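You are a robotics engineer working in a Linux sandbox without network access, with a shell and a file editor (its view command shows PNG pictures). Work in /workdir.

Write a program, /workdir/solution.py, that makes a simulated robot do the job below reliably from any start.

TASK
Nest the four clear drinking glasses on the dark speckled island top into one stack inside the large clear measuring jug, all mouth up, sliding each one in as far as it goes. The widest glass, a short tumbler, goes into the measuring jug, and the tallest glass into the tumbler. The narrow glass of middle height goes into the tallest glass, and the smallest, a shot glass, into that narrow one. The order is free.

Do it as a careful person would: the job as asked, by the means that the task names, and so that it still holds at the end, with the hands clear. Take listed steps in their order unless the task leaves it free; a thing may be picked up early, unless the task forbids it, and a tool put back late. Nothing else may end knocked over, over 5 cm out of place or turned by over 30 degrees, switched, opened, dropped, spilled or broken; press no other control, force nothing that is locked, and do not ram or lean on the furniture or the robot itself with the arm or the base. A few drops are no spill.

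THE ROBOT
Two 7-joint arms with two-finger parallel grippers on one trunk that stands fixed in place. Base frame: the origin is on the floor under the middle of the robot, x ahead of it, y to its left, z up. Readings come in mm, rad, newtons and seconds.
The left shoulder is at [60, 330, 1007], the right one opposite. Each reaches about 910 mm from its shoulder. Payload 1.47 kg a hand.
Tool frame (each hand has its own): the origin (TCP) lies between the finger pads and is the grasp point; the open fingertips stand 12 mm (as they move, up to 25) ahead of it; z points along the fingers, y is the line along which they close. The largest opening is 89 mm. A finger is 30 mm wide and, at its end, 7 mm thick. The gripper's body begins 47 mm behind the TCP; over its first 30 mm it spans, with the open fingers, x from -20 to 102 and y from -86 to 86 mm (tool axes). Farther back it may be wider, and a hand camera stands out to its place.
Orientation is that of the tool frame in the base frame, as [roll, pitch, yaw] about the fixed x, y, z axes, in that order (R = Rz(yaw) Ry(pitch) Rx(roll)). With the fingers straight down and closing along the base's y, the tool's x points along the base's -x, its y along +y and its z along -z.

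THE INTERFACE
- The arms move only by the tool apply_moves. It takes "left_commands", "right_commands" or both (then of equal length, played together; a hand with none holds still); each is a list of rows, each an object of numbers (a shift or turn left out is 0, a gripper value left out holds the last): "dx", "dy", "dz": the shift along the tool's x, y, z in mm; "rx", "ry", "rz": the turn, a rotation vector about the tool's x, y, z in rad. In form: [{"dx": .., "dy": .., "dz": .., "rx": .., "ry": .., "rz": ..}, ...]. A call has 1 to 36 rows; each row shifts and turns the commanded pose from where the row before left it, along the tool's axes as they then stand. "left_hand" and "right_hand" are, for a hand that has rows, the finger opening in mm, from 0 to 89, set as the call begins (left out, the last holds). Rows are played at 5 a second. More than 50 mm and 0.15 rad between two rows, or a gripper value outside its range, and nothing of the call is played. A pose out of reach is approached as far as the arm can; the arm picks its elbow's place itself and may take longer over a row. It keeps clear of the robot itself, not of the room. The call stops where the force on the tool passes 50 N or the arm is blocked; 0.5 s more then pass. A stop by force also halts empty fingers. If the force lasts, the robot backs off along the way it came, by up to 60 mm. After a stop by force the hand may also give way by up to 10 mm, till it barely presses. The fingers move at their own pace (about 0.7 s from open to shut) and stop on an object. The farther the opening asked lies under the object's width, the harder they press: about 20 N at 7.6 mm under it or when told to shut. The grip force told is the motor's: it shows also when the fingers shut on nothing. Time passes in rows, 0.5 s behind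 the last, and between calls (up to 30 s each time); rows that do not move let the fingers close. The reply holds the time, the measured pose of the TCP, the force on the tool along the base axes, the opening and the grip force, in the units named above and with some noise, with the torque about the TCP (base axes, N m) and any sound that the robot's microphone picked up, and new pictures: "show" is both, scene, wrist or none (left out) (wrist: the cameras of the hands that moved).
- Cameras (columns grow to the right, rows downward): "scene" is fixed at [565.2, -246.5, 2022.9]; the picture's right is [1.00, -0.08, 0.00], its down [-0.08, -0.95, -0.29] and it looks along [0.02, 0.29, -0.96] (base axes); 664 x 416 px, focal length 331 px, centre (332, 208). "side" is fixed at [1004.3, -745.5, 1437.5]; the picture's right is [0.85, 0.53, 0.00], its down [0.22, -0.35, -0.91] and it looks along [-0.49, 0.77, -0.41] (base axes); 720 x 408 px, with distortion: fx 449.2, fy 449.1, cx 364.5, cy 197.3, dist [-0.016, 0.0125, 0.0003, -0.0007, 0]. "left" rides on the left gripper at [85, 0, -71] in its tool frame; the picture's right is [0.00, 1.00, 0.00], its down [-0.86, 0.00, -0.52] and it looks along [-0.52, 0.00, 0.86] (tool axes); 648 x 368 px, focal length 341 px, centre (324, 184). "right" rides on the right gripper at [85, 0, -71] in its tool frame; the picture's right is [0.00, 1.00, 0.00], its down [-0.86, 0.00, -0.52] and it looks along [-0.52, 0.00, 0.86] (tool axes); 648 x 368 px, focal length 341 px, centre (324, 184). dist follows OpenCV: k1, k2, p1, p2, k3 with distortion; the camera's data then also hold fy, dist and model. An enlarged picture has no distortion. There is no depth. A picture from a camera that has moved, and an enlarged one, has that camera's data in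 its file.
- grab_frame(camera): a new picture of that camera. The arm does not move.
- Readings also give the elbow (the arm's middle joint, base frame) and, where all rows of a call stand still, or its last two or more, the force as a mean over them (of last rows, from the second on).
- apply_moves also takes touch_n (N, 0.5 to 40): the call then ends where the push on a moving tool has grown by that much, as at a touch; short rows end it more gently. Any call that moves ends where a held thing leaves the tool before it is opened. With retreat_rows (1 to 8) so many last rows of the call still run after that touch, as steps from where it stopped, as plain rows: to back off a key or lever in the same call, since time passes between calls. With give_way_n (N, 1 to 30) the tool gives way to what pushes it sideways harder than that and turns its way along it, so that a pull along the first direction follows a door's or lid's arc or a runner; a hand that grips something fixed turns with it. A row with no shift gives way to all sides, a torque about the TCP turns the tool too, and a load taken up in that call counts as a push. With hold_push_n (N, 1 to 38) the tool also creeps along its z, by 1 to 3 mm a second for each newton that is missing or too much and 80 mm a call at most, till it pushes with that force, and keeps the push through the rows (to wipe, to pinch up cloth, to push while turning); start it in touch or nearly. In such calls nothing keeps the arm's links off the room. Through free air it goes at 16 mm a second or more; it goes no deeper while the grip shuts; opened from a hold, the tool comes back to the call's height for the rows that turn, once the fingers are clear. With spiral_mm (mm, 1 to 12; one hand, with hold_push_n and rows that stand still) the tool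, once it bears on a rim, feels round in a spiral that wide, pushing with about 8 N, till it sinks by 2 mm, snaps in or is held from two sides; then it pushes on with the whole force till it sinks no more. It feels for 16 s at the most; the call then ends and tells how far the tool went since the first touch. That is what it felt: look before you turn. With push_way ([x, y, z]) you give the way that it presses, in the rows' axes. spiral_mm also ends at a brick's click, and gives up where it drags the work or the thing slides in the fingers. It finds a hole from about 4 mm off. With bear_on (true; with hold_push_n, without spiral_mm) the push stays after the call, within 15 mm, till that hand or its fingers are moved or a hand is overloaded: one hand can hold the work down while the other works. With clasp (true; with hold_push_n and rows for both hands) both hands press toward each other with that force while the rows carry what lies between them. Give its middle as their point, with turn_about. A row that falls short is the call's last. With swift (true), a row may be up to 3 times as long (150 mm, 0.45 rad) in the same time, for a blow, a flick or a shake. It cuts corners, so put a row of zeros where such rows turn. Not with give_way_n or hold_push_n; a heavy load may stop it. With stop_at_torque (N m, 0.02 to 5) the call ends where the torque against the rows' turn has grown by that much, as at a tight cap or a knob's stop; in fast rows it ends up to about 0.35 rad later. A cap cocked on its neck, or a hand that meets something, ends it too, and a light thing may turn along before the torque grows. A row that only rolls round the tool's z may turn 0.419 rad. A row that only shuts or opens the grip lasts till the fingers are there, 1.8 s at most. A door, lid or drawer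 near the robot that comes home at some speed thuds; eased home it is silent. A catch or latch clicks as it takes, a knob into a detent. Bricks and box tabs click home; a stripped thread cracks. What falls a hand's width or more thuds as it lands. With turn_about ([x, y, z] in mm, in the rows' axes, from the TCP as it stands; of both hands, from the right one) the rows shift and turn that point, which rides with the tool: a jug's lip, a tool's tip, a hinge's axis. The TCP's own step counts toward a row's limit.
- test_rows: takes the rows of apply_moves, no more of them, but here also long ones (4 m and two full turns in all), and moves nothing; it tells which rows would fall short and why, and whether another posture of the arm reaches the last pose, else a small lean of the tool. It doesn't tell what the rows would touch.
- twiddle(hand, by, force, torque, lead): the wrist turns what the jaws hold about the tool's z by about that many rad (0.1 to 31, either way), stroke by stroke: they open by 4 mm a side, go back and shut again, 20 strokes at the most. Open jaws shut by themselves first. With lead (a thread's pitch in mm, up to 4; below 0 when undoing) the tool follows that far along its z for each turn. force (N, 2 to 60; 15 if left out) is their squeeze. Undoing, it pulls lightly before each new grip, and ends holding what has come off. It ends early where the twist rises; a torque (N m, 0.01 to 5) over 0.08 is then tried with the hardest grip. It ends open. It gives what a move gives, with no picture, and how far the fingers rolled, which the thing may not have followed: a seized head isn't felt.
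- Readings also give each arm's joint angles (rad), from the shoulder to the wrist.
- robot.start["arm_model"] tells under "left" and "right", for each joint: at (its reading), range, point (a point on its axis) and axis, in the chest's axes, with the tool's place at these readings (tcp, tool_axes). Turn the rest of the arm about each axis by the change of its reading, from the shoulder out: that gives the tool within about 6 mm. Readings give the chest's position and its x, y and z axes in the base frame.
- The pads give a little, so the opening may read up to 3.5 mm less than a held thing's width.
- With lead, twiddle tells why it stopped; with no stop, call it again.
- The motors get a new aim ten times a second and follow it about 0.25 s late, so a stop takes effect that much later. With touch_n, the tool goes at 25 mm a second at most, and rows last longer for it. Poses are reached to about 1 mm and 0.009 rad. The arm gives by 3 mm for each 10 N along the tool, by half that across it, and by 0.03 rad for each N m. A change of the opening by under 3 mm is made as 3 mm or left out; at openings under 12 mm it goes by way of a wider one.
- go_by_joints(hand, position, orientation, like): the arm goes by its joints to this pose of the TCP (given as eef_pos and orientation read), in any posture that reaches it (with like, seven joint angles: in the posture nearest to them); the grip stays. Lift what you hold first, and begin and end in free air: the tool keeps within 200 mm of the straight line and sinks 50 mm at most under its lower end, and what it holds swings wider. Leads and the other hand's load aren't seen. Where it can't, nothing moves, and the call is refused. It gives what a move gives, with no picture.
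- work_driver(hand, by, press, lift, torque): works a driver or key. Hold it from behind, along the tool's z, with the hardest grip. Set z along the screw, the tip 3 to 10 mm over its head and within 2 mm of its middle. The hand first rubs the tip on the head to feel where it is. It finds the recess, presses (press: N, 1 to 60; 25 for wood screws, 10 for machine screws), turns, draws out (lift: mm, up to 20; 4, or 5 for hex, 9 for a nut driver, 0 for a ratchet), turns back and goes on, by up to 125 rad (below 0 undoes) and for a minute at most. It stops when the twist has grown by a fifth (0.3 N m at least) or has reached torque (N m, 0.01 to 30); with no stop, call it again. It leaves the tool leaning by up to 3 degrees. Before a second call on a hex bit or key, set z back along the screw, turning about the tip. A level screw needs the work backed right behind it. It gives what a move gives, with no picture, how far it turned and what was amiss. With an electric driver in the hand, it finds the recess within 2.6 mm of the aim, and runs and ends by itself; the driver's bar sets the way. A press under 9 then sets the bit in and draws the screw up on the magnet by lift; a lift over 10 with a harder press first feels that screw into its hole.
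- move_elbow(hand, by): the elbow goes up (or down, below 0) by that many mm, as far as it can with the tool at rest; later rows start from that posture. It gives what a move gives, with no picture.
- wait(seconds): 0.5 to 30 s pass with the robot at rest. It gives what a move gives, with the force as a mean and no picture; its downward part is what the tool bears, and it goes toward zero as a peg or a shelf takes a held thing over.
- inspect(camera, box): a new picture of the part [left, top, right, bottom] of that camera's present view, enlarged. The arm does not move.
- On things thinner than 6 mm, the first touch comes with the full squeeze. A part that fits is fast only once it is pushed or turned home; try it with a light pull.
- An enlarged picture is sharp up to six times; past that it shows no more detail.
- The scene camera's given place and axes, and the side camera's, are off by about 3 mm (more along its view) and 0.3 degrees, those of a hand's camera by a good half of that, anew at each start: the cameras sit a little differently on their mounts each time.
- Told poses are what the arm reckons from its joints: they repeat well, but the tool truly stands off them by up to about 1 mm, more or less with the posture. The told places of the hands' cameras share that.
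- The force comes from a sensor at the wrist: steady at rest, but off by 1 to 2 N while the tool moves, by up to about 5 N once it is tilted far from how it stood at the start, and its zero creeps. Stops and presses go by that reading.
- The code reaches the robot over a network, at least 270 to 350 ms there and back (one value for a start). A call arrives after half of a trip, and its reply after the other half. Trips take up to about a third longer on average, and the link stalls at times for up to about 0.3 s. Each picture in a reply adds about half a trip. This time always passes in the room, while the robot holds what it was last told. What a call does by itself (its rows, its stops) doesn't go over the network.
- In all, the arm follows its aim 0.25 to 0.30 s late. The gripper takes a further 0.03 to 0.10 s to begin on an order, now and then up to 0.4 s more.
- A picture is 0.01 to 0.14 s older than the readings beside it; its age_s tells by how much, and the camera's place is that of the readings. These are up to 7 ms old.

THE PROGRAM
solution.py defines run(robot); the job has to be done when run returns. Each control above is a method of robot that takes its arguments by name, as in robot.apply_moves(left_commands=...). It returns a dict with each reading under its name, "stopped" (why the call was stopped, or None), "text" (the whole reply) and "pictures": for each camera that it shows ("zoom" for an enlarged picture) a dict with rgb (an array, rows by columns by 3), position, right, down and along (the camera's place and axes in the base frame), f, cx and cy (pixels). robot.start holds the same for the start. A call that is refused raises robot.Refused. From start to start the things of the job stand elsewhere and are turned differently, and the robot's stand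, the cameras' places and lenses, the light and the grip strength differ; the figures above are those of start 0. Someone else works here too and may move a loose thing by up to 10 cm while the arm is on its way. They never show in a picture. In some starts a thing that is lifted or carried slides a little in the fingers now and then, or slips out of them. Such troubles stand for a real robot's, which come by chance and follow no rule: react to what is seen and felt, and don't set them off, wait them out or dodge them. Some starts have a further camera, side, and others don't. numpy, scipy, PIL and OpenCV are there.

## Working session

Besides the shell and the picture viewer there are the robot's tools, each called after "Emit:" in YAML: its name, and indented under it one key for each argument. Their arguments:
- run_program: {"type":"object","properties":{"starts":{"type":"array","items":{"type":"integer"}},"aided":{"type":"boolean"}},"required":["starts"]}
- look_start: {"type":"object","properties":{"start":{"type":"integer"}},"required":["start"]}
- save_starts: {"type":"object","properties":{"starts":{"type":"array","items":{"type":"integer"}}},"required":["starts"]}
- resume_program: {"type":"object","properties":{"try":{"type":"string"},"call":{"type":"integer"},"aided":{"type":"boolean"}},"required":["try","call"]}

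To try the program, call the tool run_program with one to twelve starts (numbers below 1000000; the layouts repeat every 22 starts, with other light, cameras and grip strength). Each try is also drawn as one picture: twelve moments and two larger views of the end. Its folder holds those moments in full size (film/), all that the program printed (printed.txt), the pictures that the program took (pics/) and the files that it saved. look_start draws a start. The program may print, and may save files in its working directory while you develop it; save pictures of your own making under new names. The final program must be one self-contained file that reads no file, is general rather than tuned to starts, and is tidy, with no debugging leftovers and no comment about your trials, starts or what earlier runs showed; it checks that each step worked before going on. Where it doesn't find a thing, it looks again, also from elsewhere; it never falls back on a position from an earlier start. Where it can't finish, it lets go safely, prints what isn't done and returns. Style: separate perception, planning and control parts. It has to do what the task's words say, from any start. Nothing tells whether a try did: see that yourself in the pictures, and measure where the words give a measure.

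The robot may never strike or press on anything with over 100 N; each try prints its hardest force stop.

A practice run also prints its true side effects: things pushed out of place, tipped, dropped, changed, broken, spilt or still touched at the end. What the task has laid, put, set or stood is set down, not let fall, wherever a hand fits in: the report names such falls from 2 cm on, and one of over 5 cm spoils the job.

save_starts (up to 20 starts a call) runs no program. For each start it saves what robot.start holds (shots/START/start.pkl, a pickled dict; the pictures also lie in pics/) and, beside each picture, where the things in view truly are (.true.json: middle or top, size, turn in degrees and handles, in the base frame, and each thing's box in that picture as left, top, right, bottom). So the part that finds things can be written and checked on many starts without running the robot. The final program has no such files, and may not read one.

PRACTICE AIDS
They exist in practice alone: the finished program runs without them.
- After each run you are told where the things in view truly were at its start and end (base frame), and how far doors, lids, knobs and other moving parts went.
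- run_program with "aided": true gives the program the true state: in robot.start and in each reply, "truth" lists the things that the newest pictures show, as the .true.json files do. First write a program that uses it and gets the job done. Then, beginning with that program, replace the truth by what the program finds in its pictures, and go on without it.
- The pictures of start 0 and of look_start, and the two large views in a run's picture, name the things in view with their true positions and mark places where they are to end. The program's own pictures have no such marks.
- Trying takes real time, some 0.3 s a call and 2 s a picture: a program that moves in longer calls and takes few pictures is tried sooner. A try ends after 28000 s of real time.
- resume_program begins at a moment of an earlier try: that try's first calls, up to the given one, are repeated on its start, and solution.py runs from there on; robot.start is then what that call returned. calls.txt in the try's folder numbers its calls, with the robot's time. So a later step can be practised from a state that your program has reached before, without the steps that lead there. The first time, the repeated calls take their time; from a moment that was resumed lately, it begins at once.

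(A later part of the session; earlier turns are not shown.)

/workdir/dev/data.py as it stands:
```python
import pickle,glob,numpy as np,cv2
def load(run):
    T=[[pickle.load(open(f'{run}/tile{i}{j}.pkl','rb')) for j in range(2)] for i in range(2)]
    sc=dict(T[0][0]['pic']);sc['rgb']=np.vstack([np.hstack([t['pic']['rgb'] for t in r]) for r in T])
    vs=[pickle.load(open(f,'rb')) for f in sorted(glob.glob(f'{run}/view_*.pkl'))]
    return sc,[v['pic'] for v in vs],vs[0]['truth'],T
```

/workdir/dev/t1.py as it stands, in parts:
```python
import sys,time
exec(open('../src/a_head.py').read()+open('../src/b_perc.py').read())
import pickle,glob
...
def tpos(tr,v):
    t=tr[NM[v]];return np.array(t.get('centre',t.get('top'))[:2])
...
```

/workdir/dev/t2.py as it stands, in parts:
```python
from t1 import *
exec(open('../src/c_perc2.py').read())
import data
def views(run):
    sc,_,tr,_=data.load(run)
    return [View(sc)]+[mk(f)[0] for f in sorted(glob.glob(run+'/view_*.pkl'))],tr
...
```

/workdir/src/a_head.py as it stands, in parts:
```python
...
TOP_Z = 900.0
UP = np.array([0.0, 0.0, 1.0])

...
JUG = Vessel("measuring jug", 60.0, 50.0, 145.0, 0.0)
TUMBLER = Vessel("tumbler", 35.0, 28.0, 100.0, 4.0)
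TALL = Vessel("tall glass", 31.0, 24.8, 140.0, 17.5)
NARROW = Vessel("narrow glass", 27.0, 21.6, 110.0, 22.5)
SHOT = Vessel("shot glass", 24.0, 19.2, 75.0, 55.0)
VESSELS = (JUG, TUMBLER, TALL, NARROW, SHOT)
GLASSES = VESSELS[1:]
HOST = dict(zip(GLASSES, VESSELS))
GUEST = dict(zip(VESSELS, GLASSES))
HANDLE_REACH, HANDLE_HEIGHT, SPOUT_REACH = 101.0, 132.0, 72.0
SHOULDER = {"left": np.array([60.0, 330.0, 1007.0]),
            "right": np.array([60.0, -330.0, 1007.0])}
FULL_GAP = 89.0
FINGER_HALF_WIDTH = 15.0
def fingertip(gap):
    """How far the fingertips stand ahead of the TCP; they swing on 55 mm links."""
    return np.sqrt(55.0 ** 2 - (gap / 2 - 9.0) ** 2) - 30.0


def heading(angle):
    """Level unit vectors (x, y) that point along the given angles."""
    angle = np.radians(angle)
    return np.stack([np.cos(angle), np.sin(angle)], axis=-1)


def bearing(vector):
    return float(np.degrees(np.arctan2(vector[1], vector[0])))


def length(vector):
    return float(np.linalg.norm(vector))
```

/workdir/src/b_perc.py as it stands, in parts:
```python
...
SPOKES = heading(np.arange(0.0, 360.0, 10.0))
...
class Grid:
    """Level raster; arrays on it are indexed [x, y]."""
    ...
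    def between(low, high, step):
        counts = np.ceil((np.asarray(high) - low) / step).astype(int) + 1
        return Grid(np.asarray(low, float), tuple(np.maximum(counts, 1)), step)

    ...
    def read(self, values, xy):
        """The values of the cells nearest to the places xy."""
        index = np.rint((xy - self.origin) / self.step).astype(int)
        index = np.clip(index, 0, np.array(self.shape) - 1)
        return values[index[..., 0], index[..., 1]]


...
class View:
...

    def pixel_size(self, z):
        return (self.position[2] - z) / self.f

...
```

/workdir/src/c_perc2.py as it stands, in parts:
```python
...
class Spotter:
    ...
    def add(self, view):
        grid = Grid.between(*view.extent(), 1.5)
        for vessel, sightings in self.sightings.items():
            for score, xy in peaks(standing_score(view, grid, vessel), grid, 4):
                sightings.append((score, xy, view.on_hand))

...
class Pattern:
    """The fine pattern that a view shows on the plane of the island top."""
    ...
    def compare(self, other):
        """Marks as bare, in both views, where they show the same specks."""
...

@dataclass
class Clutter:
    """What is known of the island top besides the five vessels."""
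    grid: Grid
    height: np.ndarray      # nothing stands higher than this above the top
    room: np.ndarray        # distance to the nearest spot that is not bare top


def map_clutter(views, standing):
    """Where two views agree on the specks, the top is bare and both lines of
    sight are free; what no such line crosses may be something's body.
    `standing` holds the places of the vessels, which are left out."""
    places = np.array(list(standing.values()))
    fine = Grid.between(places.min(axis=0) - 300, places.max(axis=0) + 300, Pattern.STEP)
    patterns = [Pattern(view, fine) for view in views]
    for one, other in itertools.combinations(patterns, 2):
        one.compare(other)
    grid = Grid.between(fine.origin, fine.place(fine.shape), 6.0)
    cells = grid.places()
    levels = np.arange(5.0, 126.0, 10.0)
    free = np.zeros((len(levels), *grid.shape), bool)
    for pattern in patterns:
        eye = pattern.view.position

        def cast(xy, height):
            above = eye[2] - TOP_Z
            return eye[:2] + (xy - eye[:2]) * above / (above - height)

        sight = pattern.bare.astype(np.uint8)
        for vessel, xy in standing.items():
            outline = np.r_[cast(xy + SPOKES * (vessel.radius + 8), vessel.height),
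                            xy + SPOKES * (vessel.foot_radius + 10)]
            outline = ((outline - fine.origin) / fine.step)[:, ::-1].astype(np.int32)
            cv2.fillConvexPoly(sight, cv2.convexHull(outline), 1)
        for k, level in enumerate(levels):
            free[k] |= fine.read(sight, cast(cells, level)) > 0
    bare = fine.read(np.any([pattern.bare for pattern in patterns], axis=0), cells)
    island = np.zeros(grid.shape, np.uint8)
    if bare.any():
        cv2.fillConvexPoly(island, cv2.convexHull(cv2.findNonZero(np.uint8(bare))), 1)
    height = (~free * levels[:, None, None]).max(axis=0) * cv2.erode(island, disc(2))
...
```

View /workdir/v/a.png

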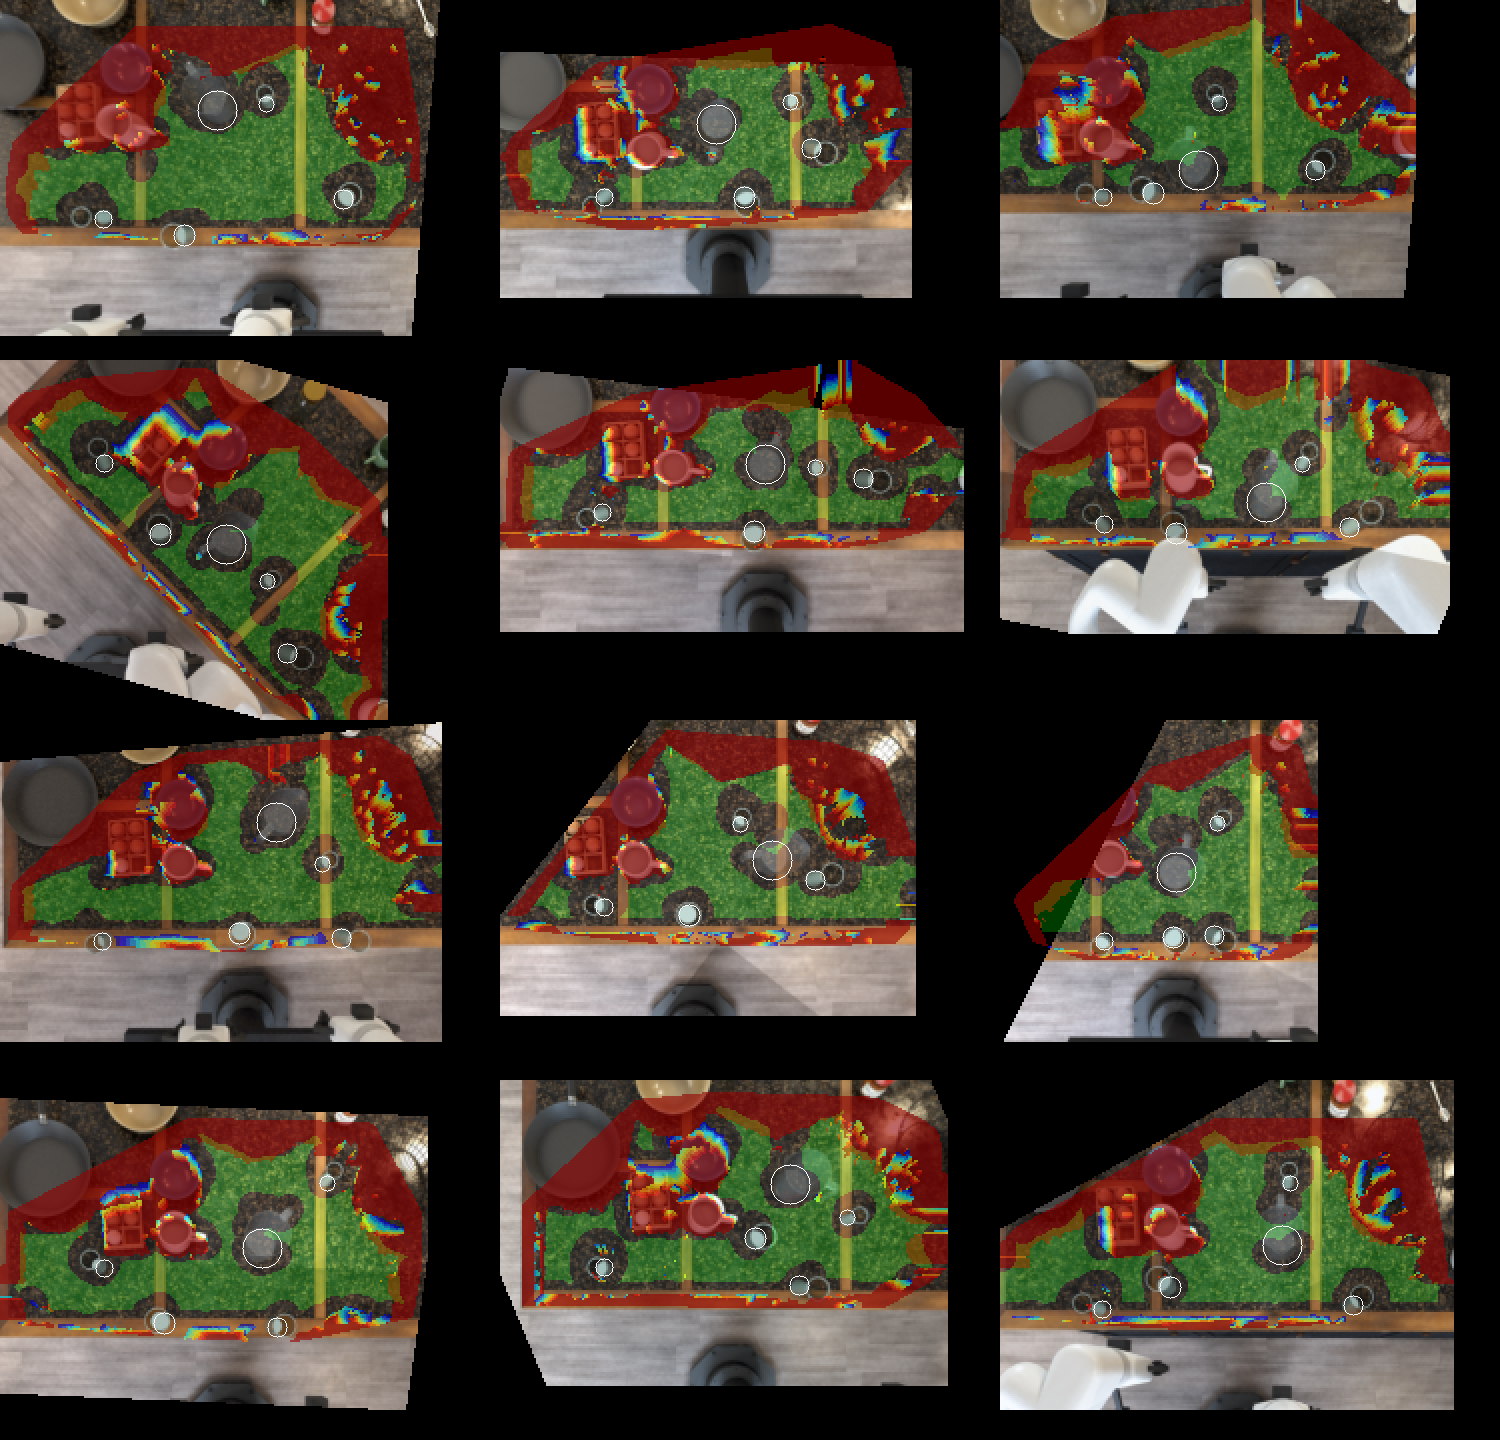

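```bash
cd /workdir/src; python3 - <<'E'
s=open('c_perc2.py').read()
i=s.index('@dataclass\nclass Clutter:')
s=s[:i]+'''@dataclass
class Clutter:
    """What is known of the island top besides the five vessels."""
    grid: Grid
    distance: np.ndarray    # to the nearest other thing
    room: np.ndarray        # the same, counting the island's border too


def map_clutter(views, standing):
    """Where two views agree on the specks, the top is bare and both lines of
    sight are free; what no such line crosses may be something's body.
    `standing` holds the places of the vessels, which are left out."""
    places = np.array(list(standing.values()))
    fine = Grid.between(places.min(axis=0) - 300, places.max(axis=0) + 300, Pattern.STEP)
    patterns = [Pattern(view, fine) for view in views]
    for one, other in itertools.combinations(patterns, 2):
        one.compare(other)

    grid = Grid.between(fine.origin, fine.place(fine.shape), 6.0)
    cells = grid.places()
    levels = np.arange(5.0, CLUTTER_HEIGHT - 10, 10.0)
    free = np.zeros((len(levels), *grid.shape), bool)
    for pattern in patterns:
        cast = pattern.view.cast
        sight = pattern.bare.astype(np.uint8)
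        for vessel, xy in standing.items():
            outline = np.r_[cast(xy + SPOKES * (vessel.radius + 8), vessel.height),
                            xy + SPOKES * (vessel.foot_radius + 14)]
            outline = ((outline - fine.origin) / fine.step)[:, ::-1].astype(np.int32)
            cv2.fillConvexPoly(sight, cv2.convexHull(outline), 1)
        for k, level in enumerate(levels):
            free[k] |= fine.read(sight, cast(cells, level)) > 0

    bare = fine.read(np.any([pattern.bare for pattern in patterns], axis=0), cells)
    island = np.zeros(grid.shape, np.uint8)
    if bare.any():
        cv2.fillConvexPoly(island, cv2.convexHull(cv2.findNonZero(np.uint8(bare))), 1)
    inland = ndimage.distance_transform_edt(island) * grid.step > BORDER_WIDTH
    blobs, _ = ndimage.label(inland & ~free.all(axis=0))
    things = (blobs > 0) & (np.bincount(blobs.ravel())[blobs] > 20)
    for vessel, xy in standing.items():
        things &= np.linalg.norm(cells - xy, axis=-1) > vessel.radius + 20
    things[0, 0] = True     # the distance transform needs at least one
    return Clutter(grid, ndimage.distance_transform_edt(~things) * grid.step,
                   ndimage.distance_transform_edt(inland & ~things) * grid.step)


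'''
open('c_perc2.py','w').write(s)
s=open('b_perc.py').read()
s=s.replace('''    def pixel_size(self, z):''','''    def cast(self, xy, height):
        """The spots of the top that lie behind points so high above it."""
        above = self.position[2] - TOP_Z
        return self.position[:2] + (xy - self.position[:2]) * above / (above - height)

    def pixel_size(self, z):''')
open('b_perc.py','w').write(s)
s=open('a_head.py').read()
s=s.replace('''UP = np.array''','''BORDER_WIDTH = 62.0         # the plain wooden edge round the speckled top
CLUTTER_HEIGHT = 130.0      # allowed for any other thing on the island
UP = np.array''')
open('a_head.py','w').write(s)
E
cat > d_plan.py <<'E'
# ----------------------------------------------------------------------------
# Planning
# ----------------------------------------------------------------------------

WRIST_BACK, WRIST_ASIDE = 247.0, 76.0   # the wrist joint, from the TCP
ARM_REACH = 644.0                       # shoulder to wrist, all but stretched
ARM_FOLD = 250.0                        # the same, folded up
LEANS = np.arange(10.0, 71.0, 3.0)
SKEWS = (0.0, 8.0, -8.0, 16.0, -16.0, 26.0, -26.0, 38.0, -38.0)
GRIP_DEPTH = {TUMBLER: 9.0, TALL: 18.0, NARROW: 9.0, SHOT: 14.0}
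LEAN_COST = {TUMBLER: 2.5, TALL: 0.8, NARROW: 2.0, SHOT: 0.8}
LEAST_CLEARANCE = 5.0


@dataclass(frozen=True)
class Scene:
    """Where the vessels are, which glasses are nested, and what else there is."""
    places: dict
    handle: float
    clutter: Clutter
    nested: frozenset = frozenset()

    def foot_z(self, vessel):
        if vessel not in self.nested:
            return TOP_Z
        return self.foot_z(HOST[vessel]) + vessel.seat

    def rim(self, vessel):
        return np.r_[self.places[vessel], self.foot_z(vessel) + vessel.height]

    def seated_rim(self, glass):
        return replace(self, nested=self.nested | {glass}).rim(glass)[2]

    def load(self, vessel):
        """The vessel and the glasses that are in it."""
        guest = GUEST.get(vessel)
        return (vessel,) + (self.load(guest) if guest in self.nested else ())

    def outermost(self, vessel):
        return self.outermost(HOST[vessel]) if vessel in self.nested else vessel

    def nest(self, vessel):
        return self.load(self.outermost(vessel))

    def rim_heights(self, vessel):
        return {g: self.rim(g)[2] for g in self.nest(vessel) if g is not JUG}

    def moved(self, vessel, xy, nested=False):
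        """The scene with the vessel and its load at xy, in its host or not."""
        shift = xy - self.places[vessel]
        places = {v: self.places[v] + shift for v in self.load(vessel)}
        inside = self.nested | {vessel} if nested else self.nested - {vessel}
        return replace(self, places={**self.places, **places}, nested=inside)

    def _obstacles(self, xy, skip):
        """(level distance from the points xy, top) for each obstacle."""
        def post(middle, radius, top):
            return np.linalg.norm(xy - middle, axis=-1) - radius, top

        yield np.zeros(xy.shape[:-1]), TOP_Z
        yield self.clutter.grid.read(self.clutter.distance, xy), TOP_Z + CLUTTER_HEIGHT
        for vessel, place in self.places.items():
            if vessel not in skip:
                yield post(place, vessel.radius, self.rim(vessel)[2])
        if JUG not in skip:
            jug, way = self.places[JUG], heading(self.handle)
            yield post(jug - way * (SPOUT_REACH - 20), 20, TOP_Z + JUG.height)
            for reach in (HANDLE_REACH - 12, HANDLE_REACH - 30):
                yield post(jug + way * reach, 14, TOP_Z + HANDLE_HEIGHT)

    def clearance(self, points, skip):
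        """The least distance between the points and anything not skipped."""
        return min(np.hypot(np.maximum(aside, 0), np.maximum(points[..., 2] - top, 0)).min()
                   for aside, top in self._obstacles(points[..., :2], skip))

    def roof(self, xy, skip, margin):
        """The height of the tallest thing within the margin of each place."""
        return np.max([np.where(aside < margin, top, TOP_Z)
                       for aside, top in self._obstacles(xy, skip)], axis=0)

    def free_spots(self, glass, hands, count):
        """Bare spots for the glass, those best reached by the hands first."""
        cells = self.clutter.grid.places()
        usable = (self.clutter.room > 20) & (self.roof(cells, self.load(glass), 85) <= TOP_Z)
        cells = cells[usable]
        effort = np.max([np.abs(np.linalg.norm(cells - SHOULDER[hand][:2], axis=-1) - 560)
                         for hand in hands], axis=0)
        cells = cells[np.argsort(effort)]
        spots = []
        while len(cells) and len(spots) < count:
            spots.append(cells[0])
            cells = cells[np.linalg.norm(cells - cells[0], axis=-1) > 110]
        return spots


def tool_axes(azimuth, lean):
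    """The fingers point down, leaning toward the azimuth, the camera on that side."""
    return Rotation.from_euler("xyz", [180.0, -lean, azimuth], degrees=True).as_matrix()


def hand_shape(gap):
    """Points on the fingers, their links, the gripper, its camera and its plug,
    and the wrist, in the tool frame."""
    half, tip = gap / 2, fingertip(gap)
    blocks = (((-15, 15), (half + 7,), (tip, tip - 20, tip - 40)),
              ((-8, 8), (half + 14,), (tip - 10, tip - 25)),
              ((-14, 14), (half + 20,), (tip - 45,)),
              ((-7, 7), (half + 30, half + 42), (tip - 62, tip - 80)),
              ((-25, 25), (0, 25, 52), (-47, -70)),
              ((-36, 36), (0, 25, 48), (-100, -125, -150)),
              ((-57,), (0, 22), (-82, -105, -128)),
              ((68, 104), (17,), (-52, -90)))
    points = [(x, side * y, z) for block in blocks
              for x, y, z in itertools.product(*block) for side in (-1, 1)]
    for radius, z in ((43, -170), (43, -195), (85, -205), (110, -220), (122, -247)):
        points += [(*xy, z) for xy in radius * heading(np.arange(120.0, 241.0, 15.0))]
    return np.array(points, float)


FOREARM = np.array([(back, aside, 0.25 * back - 48) for back in range(0, 301, 25)
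                    for aside in (-70, -35, 0, 35, 70)], float)


class Grip:
    """How a hand takes a glass: across the rim, from outside, at some lean.
    A station (x, y, z, skew) says where the rim's middle is, and how far the
    hand is turned about it from pointing straight away from the shoulder."""

    def __init__(self, hand, glass, lean):
        self.hand, self.glass, self.lean = hand, glass, lean
        self.depth = GRIP_DEPTH[glass]
        self.open_gap = min(FULL_GAP, 2 * glass.radius + 22)
        slope = np.tan(np.radians(lean))
        ahead = min(self.depth / slope, 2 * FINGER_HALF_WIDTH * np.cos(np.radians(lean)))
        corner = np.array([min((self.depth * slope - ahead) / 2, 4.0), 0.0, -self.depth])
        axes = tool_axes(0.0, lean)
        self.tcp = corner - axes @ [-FINGER_HALF_WIDTH, 0.0, fingertip(2 * glass.radius)]
        self.along = axes[:, 2]
        self.wrist = self.tcp - axes @ [WRIST_ASIDE, 0.0, WRIST_BACK]
        self.shape = self.tcp + hand_shape(self.open_gap) @ axes.T

    def azimuth(self, stations):
        away = stations[..., :2] - SHOULDER[self.hand][:2]
        return np.degrees(np.arctan2(away[..., 1], away[..., 0])) + stations[..., 3]

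    def pose(self, station):
        azimuth = self.azimuth(station)
        return station[:3] + turned(self.tcp, azimuth), tool_axes(azimuth, self.lean)

    def shifted(self, station, ahead=0.0, up=0.0):
        return station + np.r_[ahead * heading(self.azimuth(station)), up, 0.0]

    def hover(self, station):
        """The station from which the open hand looks at a rim."""
        return self.shifted(station, -30 * np.sin(np.radians(self.lean)), 30 + self.depth)

    def stretch(self, stations):
        """How far the wrist has to be from the shoulder."""
        azimuth = self.azimuth(stations)
        flange = (stations[..., :3] + turned(self.tcp - WRIST_BACK * self.along, azimuth)
                  - SHOULDER[self.hand])
        along = np.sum(flange * turned(self.along, azimuth), axis=-1)
        across = np.sqrt(np.maximum(np.sum(flange ** 2, axis=-1) - along ** 2, 0))
        return np.hypot(along, across - WRIST_ASIDE)

    def body(self, stations, loaded=False):
        """Points on the hand, the forearm and the held glass, for each station."""
        shape = self.shape
        if loaded:
            foot = np.c_[SPOKES[::3] * self.glass.radius, [-self.glass.height] * 12]
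            shape = np.r_[shape, foot]
        azimuth, rims = self.azimuth(stations)[:, None], stations[:, None, :3]
        wrist = rims + turned(self.wrist, azimuth)
        home = SHOULDER[self.hand] - wrist
        back = np.degrees(np.arctan2(home[..., 1], home[..., 0]))
        return np.concatenate([rims + turned(shape, azimuth),
                               wrist + turned(FOREARM, back)], axis=1)


def turned(vectors, angle):
    """The vectors, turned about the vertical."""
    cos, sin = np.cos(np.radians(angle)), np.sin(np.radians(angle))
    x, y, z = np.moveaxis(vectors, -1, 0)
    return np.stack([x * cos - y * sin, x * sin + y * cos, z + 0 * cos], axis=-1)


def plan_way(scene, grip, start, end, loaded):
    """Stations from start to end: up, across above everything, and down. Where
    the arm can't reach that high, the way runs lower, if need be round things."""
    skip = scene.load(grip.glass) if loaded else ()
    tallest = max(scene.rim(v)[2] for v in scene.places if v not in skip)
    cruise = tallest + (grip.glass.height + 16 if loaded else grip.depth + 35)
    heights = np.arange(cruise, TOP_Z, -3.0)
    bends = [[]] + [[base + np.r_[reach * way, 0, 0]] for reach in (70, 140)
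                    for base in (start, end) for way in SPOKES[::3]]
    for bend in bends:
        corners = [start, *bend, end]
        way = np.concatenate([np.linspace(a, b, int(length((b - a)[:2]) / 12) + 2)
                              for a, b in zip(corners, corners[1:])])
        columns = np.repeat(way[:, None], len(heights), axis=1)
        columns[..., 2] = heights
        reached = grip.stretch(columns) <= ARM_REACH + 2
        if not reached.any(axis=1).all():
            continue
        way[:, 2] = heights[reached.argmax(axis=1)]
        points = grip.body(way, loaded)
        if (points[..., 2] - scene.roof(points[..., :2], skip, 10)).min() > 6:
            return [start, *way, end]
    return None


def off_centre(grip):
    """How far beyond the jug's middle the tumbler goes, so that a leaning hand
    gets deep enough into the jug's mouth."""
    return float(np.clip(0.6 * (grip.lean - 33), 0.0, 11.0))


def pick_stations(scene, grip, skew):
    """Where the hand looks at the glass, grips it, and has lifted it."""
    grasp = np.r_[scene.rim(grip.glass), skew]
    return np.array([grip.hover(grasp), grasp, grip.shifted(grasp, -3.0, 15.0)])


def put_stations(scene, grip, spot, skew):
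    """Where the loaded hand looks at the goal, then its way in, to the end.
    The goal is a spot on the top or, with none, the glass's host."""
    glass, host = grip.glass, HOST[grip.glass]
    if spot is not None:
        end = np.r_[spot, TOP_Z + glass.height, skew]
        return np.array([grip.shifted(end, up=25.0), end])
    end = np.r_[scene.places[host], scene.seated_rim(glass), skew]
    over = scene.rim(host)[2] + glass.height + 8 - end[2]
    highest = max(scene.rim(v)[2] for v in scene.nest(host)) + glass.height + 10 - end[2]
    if host is JUG:
        entry = [(-15.0, over), (-15.0, over - 25), (off_centre(grip), 42.0),
                 (off_centre(grip), 0.0)]
    elif host is TUMBLER:
        entry = [(-18.0, highest), (0.0, over), (0.0, 0.0)]
    else:
        entry = [(0.0, highest), (0.0, 0.0)]
    return np.array([grip.shifted(end, *step) for step in [(-55.0, highest + 6), *entry]])


def best_stations(scene, grip, stations_at, skip):
    """(cost, stations) for the skew that best suits reach and clearance."""
    best = (np.inf, None)
    for skew in SKEWS:
        cost = 0.05 * abs(skew)
        if cost >= best[0]:
            break
        stations = stations_at(skew)
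        stretch = grip.stretch(stations)
        if stretch.max() > ARM_REACH or stretch.min() < ARM_FOLD:
            continue
        clearance = scene.clearance(grip.body(stations), skip)
        cost += 0.12 * max(stretch.max() - 622, 0) + 0.03 * max(28 - clearance, 0) ** 2
        if clearance >= LEAST_CLEARANCE and cost < best[0]:
            best = (cost, stations)
    return best


def plan_pick(scene, grip):
    return best_stations(scene, grip, lambda skew: pick_stations(scene, grip, skew),
                         scene.load(grip.glass))


def plan_put(scene, grip, spot):
    skip = scene.load(grip.glass) + (scene.nest(HOST[grip.glass]) if spot is None else ())
    return best_stations(scene, grip, lambda skew: put_stations(scene, grip, spot, skew),
                         skip)


@dataclass(order=True)
class Move:
    """One glass, with what is in it, goes into its host or to a spot on the top."""
    cost: float
    grip: Grip = field(compare=False)
    spot: np.ndarray = field(compare=False)
    pick: np.ndarray = field(compare=False)


def approach_start(grip, station):
    """A station in free air, from which the hand comes to the given one."""
    away = station[:2] - SHOULDER[grip.hand][:2]
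    nearest = 400 + 250 * np.sin(np.radians(grip.lean))
    back = np.clip(length(away) - nearest, 0.0, 150.0)
    return np.r_[station[:2] - away / length(away) * back, TOP_Z + 240, station[3]]


def plan_move(scene, glass, spot):
    """The best way to bring the glass to the spot or into its host, or None."""
    options = []
    for hand, lean in itertools.product(SHOULDER, LEANS):
        cost = 10 + LEAN_COST[glass] * (lean / 30) ** 2
        if sum(move.cost < cost for move, _ in options) >= 4:
            continue
        grip = Grip(hand, glass, lean)
        put_cost, put = plan_put(scene, grip, spot)
        pick_cost, pick = plan_pick(scene, grip) if put is not None else (0, None)
        if pick is not None:
            options.append((Move(cost + pick_cost + put_cost, grip, spot, pick), put))
    for move, put in sorted(options, key=lambda option: option[0]):
        grip, (hover, _, lifted) = move.grip, move.pick
        if (plan_way(scene, grip, approach_start(grip, hover), hover, False)
                and plan_way(scene, grip, lifted, put[0], True)):
            return move
    return None


def plan_job(scene):
    """The cheapest moves that finish the job or, failing that, get farthest.
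    Where one hand can't reach both a glass and its host, one of the two is
    first stood where both hands reach it."""
    order = itertools.count()
    queue = [(0.0, next(order), scene, [])]
    visited, farthest = set(), (len(scene.nested), [])
    while queue and len(visited) < 150:
        _, _, state, moves = heapq.heappop(queue)
        key = (state.nested, tuple(np.rint([state.places[v] for v in VESSELS]).ravel()))
        if key in visited:
            continue
        visited.add(key)
        if len(state.nested) > farthest[0]:
            farthest = (len(state.nested), moves)
        if len(state.nested) == len(GLASSES):
            break
        stood = [move.grip.glass for move in moves if move.spot is not None]
        for glass in GLASSES:
            if glass in state.nested:
                continue
            spots = [] if glass is TALL and TUMBLER not in state.nested else [None]
            if glass not in stood and len(stood) < 3:
                spots += state.free_spots(glass, SHOULDER, 1)
            for move in filter(None, (plan_move(state, glass, spot) for spot in spots)):
                goal = state.places[HOST[glass]] if move.spot is None else move.spot
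                after = state.moved(glass, goal, move.spot is None)
                estimate = (sum(m.cost for m in moves) + move.cost
                            + 13 * (len(GLASSES) - len(after.nested)))
                heapq.heappush(queue, (estimate, next(order), after, moves + [move]))
    return farthest[1]


def vantage(hand, xy, lean=43.0):
    """A pose high above everything from which the hand's camera sees a place."""
    away = xy - SHOULDER[hand][:2]
    axes = tool_axes(bearing(away), lean)
    wrist = tool_axes(0.0, lean) @ [-WRIST_ASIDE, 0.0, -WRIST_BACK]
    z = TOP_Z + 360
    farthest = np.sqrt(600 ** 2 - (z + wrist[2] - SHOULDER[hand][2]) ** 2) - wrist[0]
    reach = np.clip(length(away) - max(60.0, 5.0 * lean - 95), 110 - wrist[0], farthest)
    return np.r_[SHOULDER[hand][:2] + reach * heading(bearing(away)), z], axes


def rest_pose(hand):
    azimuth = 20.0 if hand == "left" else -20.0
    return np.r_[SHOULDER[hand][:2] + 340 * heading(azimuth), TOP_Z + 360], tool_axes(azimuth, 20.0)


def nearer_hand(xy):
    return min(SHOULDER, key=lambda hand: length(xy - SHOULDER[hand][:2]))


E
cd ../dev; cat > t3.py <<'E'
from t2 import *
exec(open('../src/d_plan.py').read())
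import os
def scene_of(run):
    f='/tmp/sc_'+run.split('/')[-1]
    if not os.path.exists(f):
        V,tr=views(run);st={v:tpos(tr,v) for v in VESSELS};cl=map_clutter(V,st)
        pickle.dump(([st[v] for v in VESSELS],tr['measuring jug top']['yaw'],(cl.grid.origin,cl.grid.shape,cl.grid.step),cl.distance,cl.room),open(f,'wb'))
    p,h,g,d,r=pickle.load(open(f,'rb'))
    return Scene(dict(zip(VESSELS,p)),h,Clutter(Grid(*g),d,r))
def show(sc,mv):
    out=''
    for m in mv:
        g=m.grip;put=plan_put(sc,g,m.spot)[1]
        out+=' | %s %s%s L%d sk%d,%d c%d $%.0f'%(g.hand[0],g.glass.name[:4],'' if m.spot is None else str(m.spot.astype(int)),g.lean,m.pick[0][3],put[0][3],sc.clearance(g.body(m.pick),sc.load(g.glass)),m.cost)
        sc=sc.moved(g.glass,put[-1][:2],m.spot is None)
    return out
if __name__=='__main__':
  for run in sorted(glob.glob('../runs/009_*')):
    sc=scene_of(run);t0=time.time();mv=plan_job(sc)
    print(run[-7:],'%.1fs'%(time.time()-t0),show(sc,mv))
E
python3 t3.py
```

```text
_start0 6.8s  | r narr L58 sk0,0 c43 $20 | r shot L61 sk0,0 c36 $14 | l tumb L61 sk26,0 c94 $24 | l tall L70 sk0,0 c108 $15
_start1 1.0s  | l tumb L43 sk0,0 c92 $15 | r tall L58 sk0,0 c80 $13 | l narr L49 sk0,0 c61 $15 | r shot L58 sk0,0 c38 $13
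start11 1.2s  | l tumb L16 sk0,0 c52 $11 | r tall L19 sk0,0 c108 $10 | l narr L22 sk0,0 c84 $11 | r shot L31 sk0,0 c31 $11
start14 5.5s  | r tumb L10 sk0,0 c38 $10 | r tall L10 sk0,0 c87 $10 | r narr L34 sk-38,0 c6 $29 | r shot L10 sk0,0 c30 $10
_start2 1.8s  | l tumb L40 sk0,0 c68 $14 | r tall L52 sk0,0 c46 $12 | l narr L43 sk-26,0 c14 $22 | r shot L52 sk0,0 c44 $12
_start3 1.6s  | l tumb L16 sk0,0 c66 $11 | r tall L19 sk0,0 c128 $10 | l narr L22 sk0,0 c48 $11 | r shot L16 sk-8,0 c22 $12
_start4 1.2s  | l shot L43 sk0,0 c58 $12 | l narr L34 sk0,0 c105 $13 | r tumb L55 sk0,0 c94 $20 | r tall L61 sk26,0 c99 $15
_start5 15.8s  | r tumb L34 sk0,0 c96 $13 | r tall L37 sk0,0 c34 $11 | r narr L55 sk0,0 c45 $17
_start6 0.9s  | l narr L10 sk0,0 c106 $10 | l tumb L28 sk0,0 c36 $12 | l tall L34 sk0,0 c109 $11 | r shot L67 sk0,0 c31 $14
_start7 12.2s  | l narr L10 sk-16,0 c24 $12 | l tumb L37 sk0,0 c96 $14 | l tall L43 sk0,0 c124 $12
_start8 1.3s  | l narr L13 sk-16,0 c30 $11 | r shot L13 sk0,0 c53 $10 | r tumb L52 sk0,8 c23 $21 | r tall L61 sk0,0 c125 $14
_start9 11.6s  | r tumb L25 sk0,0 c38 $12 | r tall L28 sk0,0 c127 $11 | r narr L46 sk0,0 c104 $15
```

```bash
cd /workdir && ls && ls src dev runs && cat src/a_head.py src/b_perc.py
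```

```text
dev
pics
runs
shots
solution.py
src
start0
summ.py
v
dev:
base.py
data.py
e1.py
e2.py
e3.py
e4.py
e5.py
e6.py
e7.py
fing.py
m1.py
t1.py
t2.py
t3.py

runs:
003_start3
004_start3
005_start3
006_start3
007_start13
008_start13
008_start35
008_start57
009_start0
009_start1
009_start11
009_start14
009_start2
009_start3
009_start4
009_start5
009_start6
009_start7
009_start8
009_start9

src:
a_head.py
b_perc.py
c_perc2.py
d_plan.py
"""Nest four clear drinking glasses into one stack inside the measuring jug.

Perception finds the vessels by their rims and feet and maps what else stands
on the island. Planning chooses the order of the moves and, for each, the hand,
its lean and its way. Control carries the moves out and checks every step by
sight and touch. Lengths are in mm and angles in degrees unless said otherwise.
"""

import heapq
import itertools
from dataclasses import dataclass, field, replace

import cv2
import numpy as np
from scipy import ndimage
from scipy.spatial.transform import Rotation

# ----------------------------------------------------------------------------
# The things of the job and the robot's build
# ----------------------------------------------------------------------------

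TOP_Z = 900.0
BORDER_WIDTH = 62.0         # the plain wooden edge round the speckled top
CLUTTER_HEIGHT = 130.0      # allowed for any other thing on the island
UP = np.array([0.0, 0.0, 1.0])


@dataclass(frozen=True)
class Vessel:
    name: str
    radius: float       # outside, at the rim
    foot_radius: float
    height: float
    seat: float         # its foot above the foot of the next larger one, nested

    @property
    def ring_radius(self):
        """Radius of the middle of the rim."""
        return self.radius - 1.7


JUG = Vessel("measuring jug", 60.0, 50.0, 145.0, 0.0)
TUMBLER = Vessel("tumbler", 35.0, 28.0, 100.0, 4.0)
TALL = Vessel("tall glass", 31.0, 24.8, 140.0, 17.5)
NARROW = Vessel("narrow glass", 27.0, 21.6, 110.0, 22.5)
SHOT = Vessel("shot glass", 24.0, 19.2, 75.0, 55.0)
VESSELS = (JUG, TUMBLER, TALL, NARROW, SHOT)
GLASSES = VESSELS[1:]
HOST = dict(zip(GLASSES, VESSELS))
GUEST = dict(zip(VESSELS, GLASSES))
HANDLE_REACH, HANDLE_HEIGHT, SPOUT_REACH = 101.0, 132.0, 72.0

SHOULDER = {"left": np.array([60.0, 330.0, 1007.0]),
            "right": np.array([60.0, -330.0, 1007.0])}
FULL_GAP = 89.0
FINGER_HALF_WIDTH = 15.0


def fingertip(gap):
    """How far the fingertips stand ahead of the TCP; they swing on 55 mm links."""
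    return np.sqrt(55.0 ** 2 - (gap / 2 - 9.0) ** 2) - 30.0


def heading(angle):
    """Level unit vectors (x, y) that point along the given angles."""
    angle = np.radians(angle)
    return np.stack([np.cos(angle), np.sin(angle)], axis=-1)


def bearing(vector):
    return float(np.degrees(np.arctan2(vector[1], vector[0])))


def length(vector):
    return float(np.linalg.norm(vector))


# ----------------------------------------------------------------------------
# Perception
# ----------------------------------------------------------------------------

GLASS_TINT = np.array([-0.85, 1.0, 0.0], np.float32)   # pale green rims and feet
JUG_HAZE = np.array([-0.45, 0.0, 1.0], np.float32)     # grey haze, blind to specks
SPOKES = heading(np.arange(0.0, 360.0, 10.0))


@dataclass(frozen=True)
class Grid:
    """Level raster; arrays on it are indexed [x, y]."""
    origin: np.ndarray
    shape: tuple
    step: float

    @staticmethod
    def between(low, high, step):
        counts = np.ceil((np.asarray(high) - low) / step).astype(int) + 1
        return Grid(np.asarray(low, float), tuple(np.maximum(counts, 1)), step)

    @staticmethod
    def around(xy, half, step):
        return Grid.between(np.asarray(xy) - half, np.asarray(xy) + half, step)

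    def padded(self, cells):
        shape = tuple(n + 2 * cells for n in self.shape)
        return Grid(self.origin - cells * self.step, shape, self.step)

    def place(self, index):
        return self.origin + self.step * np.asarray(index, float)

    def places(self):
        return self.place(np.moveaxis(np.indices(self.shape), 0, -1))

    def read(self, values, xy):
        """The values of the cells nearest to the places xy."""
        index = np.rint((xy - self.origin) / self.step).astype(int)
        index = np.clip(index, 0, np.array(self.shape) - 1)
        return values[index[..., 0], index[..., 1]]


WORK_LOW, WORK_HIGH = np.array([-100.0, -1280.0]), np.array([1160.0, 1280.0])


class View:
    """A picture with its camera. Pixels that the own fingers hide are NaN."""

    def __init__(self, picture, tool=None):
        self.position = np.asarray(picture["position"], float)
        lens = np.array([[picture["f"], 0, picture["cx"] - 0.5],
                         [0, picture["f"], picture["cy"] - 0.5], [0, 0, 1]])
        self.rays = lens @ np.array([picture[k] for k in ("right", "down", "along")])
        self.rgb = np.array(picture["rgb"], np.float32)
        self.f = picture["f"]
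        self.on_hand = tool is not None
        if self.on_hand:
            self._hide_fingers(*tool)

    def _hide_fingers(self, tcp, axes, gap):
        hidden = np.zeros(self.rgb.shape[:2], np.uint8)
        tip = fingertip(gap)
        for side, (half, thick, short) in itertools.product(
                (-1, 1), ((17, 9, -2), (11, 15, 8), (16, 40, 38))):
            box = itertools.product((-half, half),
                                    (side * (gap / 2 - 1), side * (gap / 2 + thick)),
                                    (tip - short, -45))
            outline = self.project(tcp + np.array(list(box)) @ axes.T)
            cv2.fillConvexPoly(hidden, cv2.convexHull(outline.astype(np.int32)), 1)
        self.rgb[hidden > 0] = np.nan

    def project(self, points):
        seen = (points - self.position) @ self.rays.T
        return seen[..., :2] / np.maximum(seen[..., 2:], 1.0)

    def cast(self, xy, height):
        """The spots of the top that lie behind points so high above it."""
        above = self.position[2] - TOP_Z
        return self.position[:2] + (xy - self.position[:2]) * above / (above - height)

    def pixel_size(self, z):
        return (self.position[2] - z) / self.f

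    def sample(self, points, weights):
        """A mix of the colours, read where a 2-D array of points is seen."""
        at = self.project(points).astype(np.float32)
        return cv2.remap(self.rgb @ weights, at, None, cv2.INTER_LINEAR,
                         borderValue=np.nan)

    def level_image(self, grid, z, weights):
        """A mix of the colours, as if all that is seen lay at height z."""
        image = self.rgb @ weights
        coarser = grid.step / self.pixel_size(z)
        if coarser > 1.2:
            image = cv2.GaussianBlur(image, (0, 0), 0.4 * coarser)
        corner = np.r_[grid.origin, z] - self.position
        warp = self.rays @ np.c_[[0, grid.step, 0], [grid.step, 0, 0], corner]
        return cv2.warpPerspective(image, warp, grid.shape[::-1], borderValue=np.nan,
                                   flags=cv2.INTER_LINEAR | cv2.WARP_INVERSE_MAP)

    def extent(self):
        """Lowest and highest (x, y) of the work area that the picture shows."""
        rows, columns = self.rgb.shape[:2]
        corners = np.array(list(itertools.product((0, columns), (0, rows), (1,))))
        rays = corners @ np.linalg.inv(self.rays).T
        steps = (TOP_Z - self.position[2]) / np.minimum(rays[:, 2:], -0.3)
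        spots = np.clip(self.position[:2] + rays[:, :2] * steps, WORK_LOW, WORK_HIGH)
        return spots.min(axis=0), spots.max(axis=0)


def circle_score(view, grid, z, weights, bright, darks, contrast):
    """For each centre on the grid: on which share of the spokes the picture is
    brighter at the radius `bright` than at all the radii `darks`."""
    pad = int(max(bright, *darks) / grid.step) + 2
    image = view.level_image(grid.padded(pad), z, weights)

    def at(offset):
        i, j = pad + np.rint(offset / grid.step).astype(int)
        return image[i:i + grid.shape[0], j:j + grid.shape[1]]

    total = np.zeros(grid.shape, np.float32)
    seen = np.zeros(grid.shape, np.float32)
    for spoke in SPOKES:
        ground = np.maximum.reduce([at(spoke * dark) for dark in darks])
        vote = np.clip((at(spoke * bright) - ground) / contrast - 0.25, 0.0, 1.0)
        known = ~np.isnan(vote)
        np.add(total, vote, out=total, where=known)
        seen += known
    return total / np.maximum(seen, 0.7 * len(SPOKES))


def rim_score(view, grid, vessel, z):
    blur = max(view.pixel_size(z), grid.step)
    if vessel is JUG:
        return circle_score(view, grid, z, JUG_HAZE, JUG.radius - 1 - 0.5 * blur,
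                            [JUG.radius + 1.5 + 1.5 * blur], 12.0)
    ring, width = vessel.ring_radius, 2.8 + 1.2 * blur
    return circle_score(view, grid, z - 1, GLASS_TINT, ring,
                        [ring - width, ring + width], 12.0)


def foot_score(view, grid, vessel, z):
    blur = max(view.pixel_size(z), grid.step)
    foot = vessel.foot_radius
    if vessel is JUG:
        return circle_score(view, grid, z + 2, JUG_HAZE, foot - 2 - blur,
                            [foot + 2 + 1.5 * blur], 8.0)
    return circle_score(view, grid, z + 6, GLASS_TINT, foot - 2 - blur,
                        [foot + 3 + 1.5 * blur], 14.0)


def standing_score(view, grid, vessel):
    """How well the vessel, standing on the top, fits at each place (0 to 1)."""
    return np.sqrt(rim_score(view, grid, vessel, TOP_Z + vessel.height)
                   * foot_score(view, grid, vessel, TOP_Z))


def peaks(score, grid, count):
    """The best (score, place) pairs that lie well apart."""
    score = cv2.GaussianBlur(score, (0, 0), 0.6)
    reach = int(30 / grid.step)
    found = []
    for _ in range(count):
        i, j = np.unravel_index(np.argmax(score), score.shape)
        found.append((float(score[i, j]), grid.place((i, j))))
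        score[max(i - reach, 0):i + reach, max(j - reach, 0):j + reach] = 0
    return found
```

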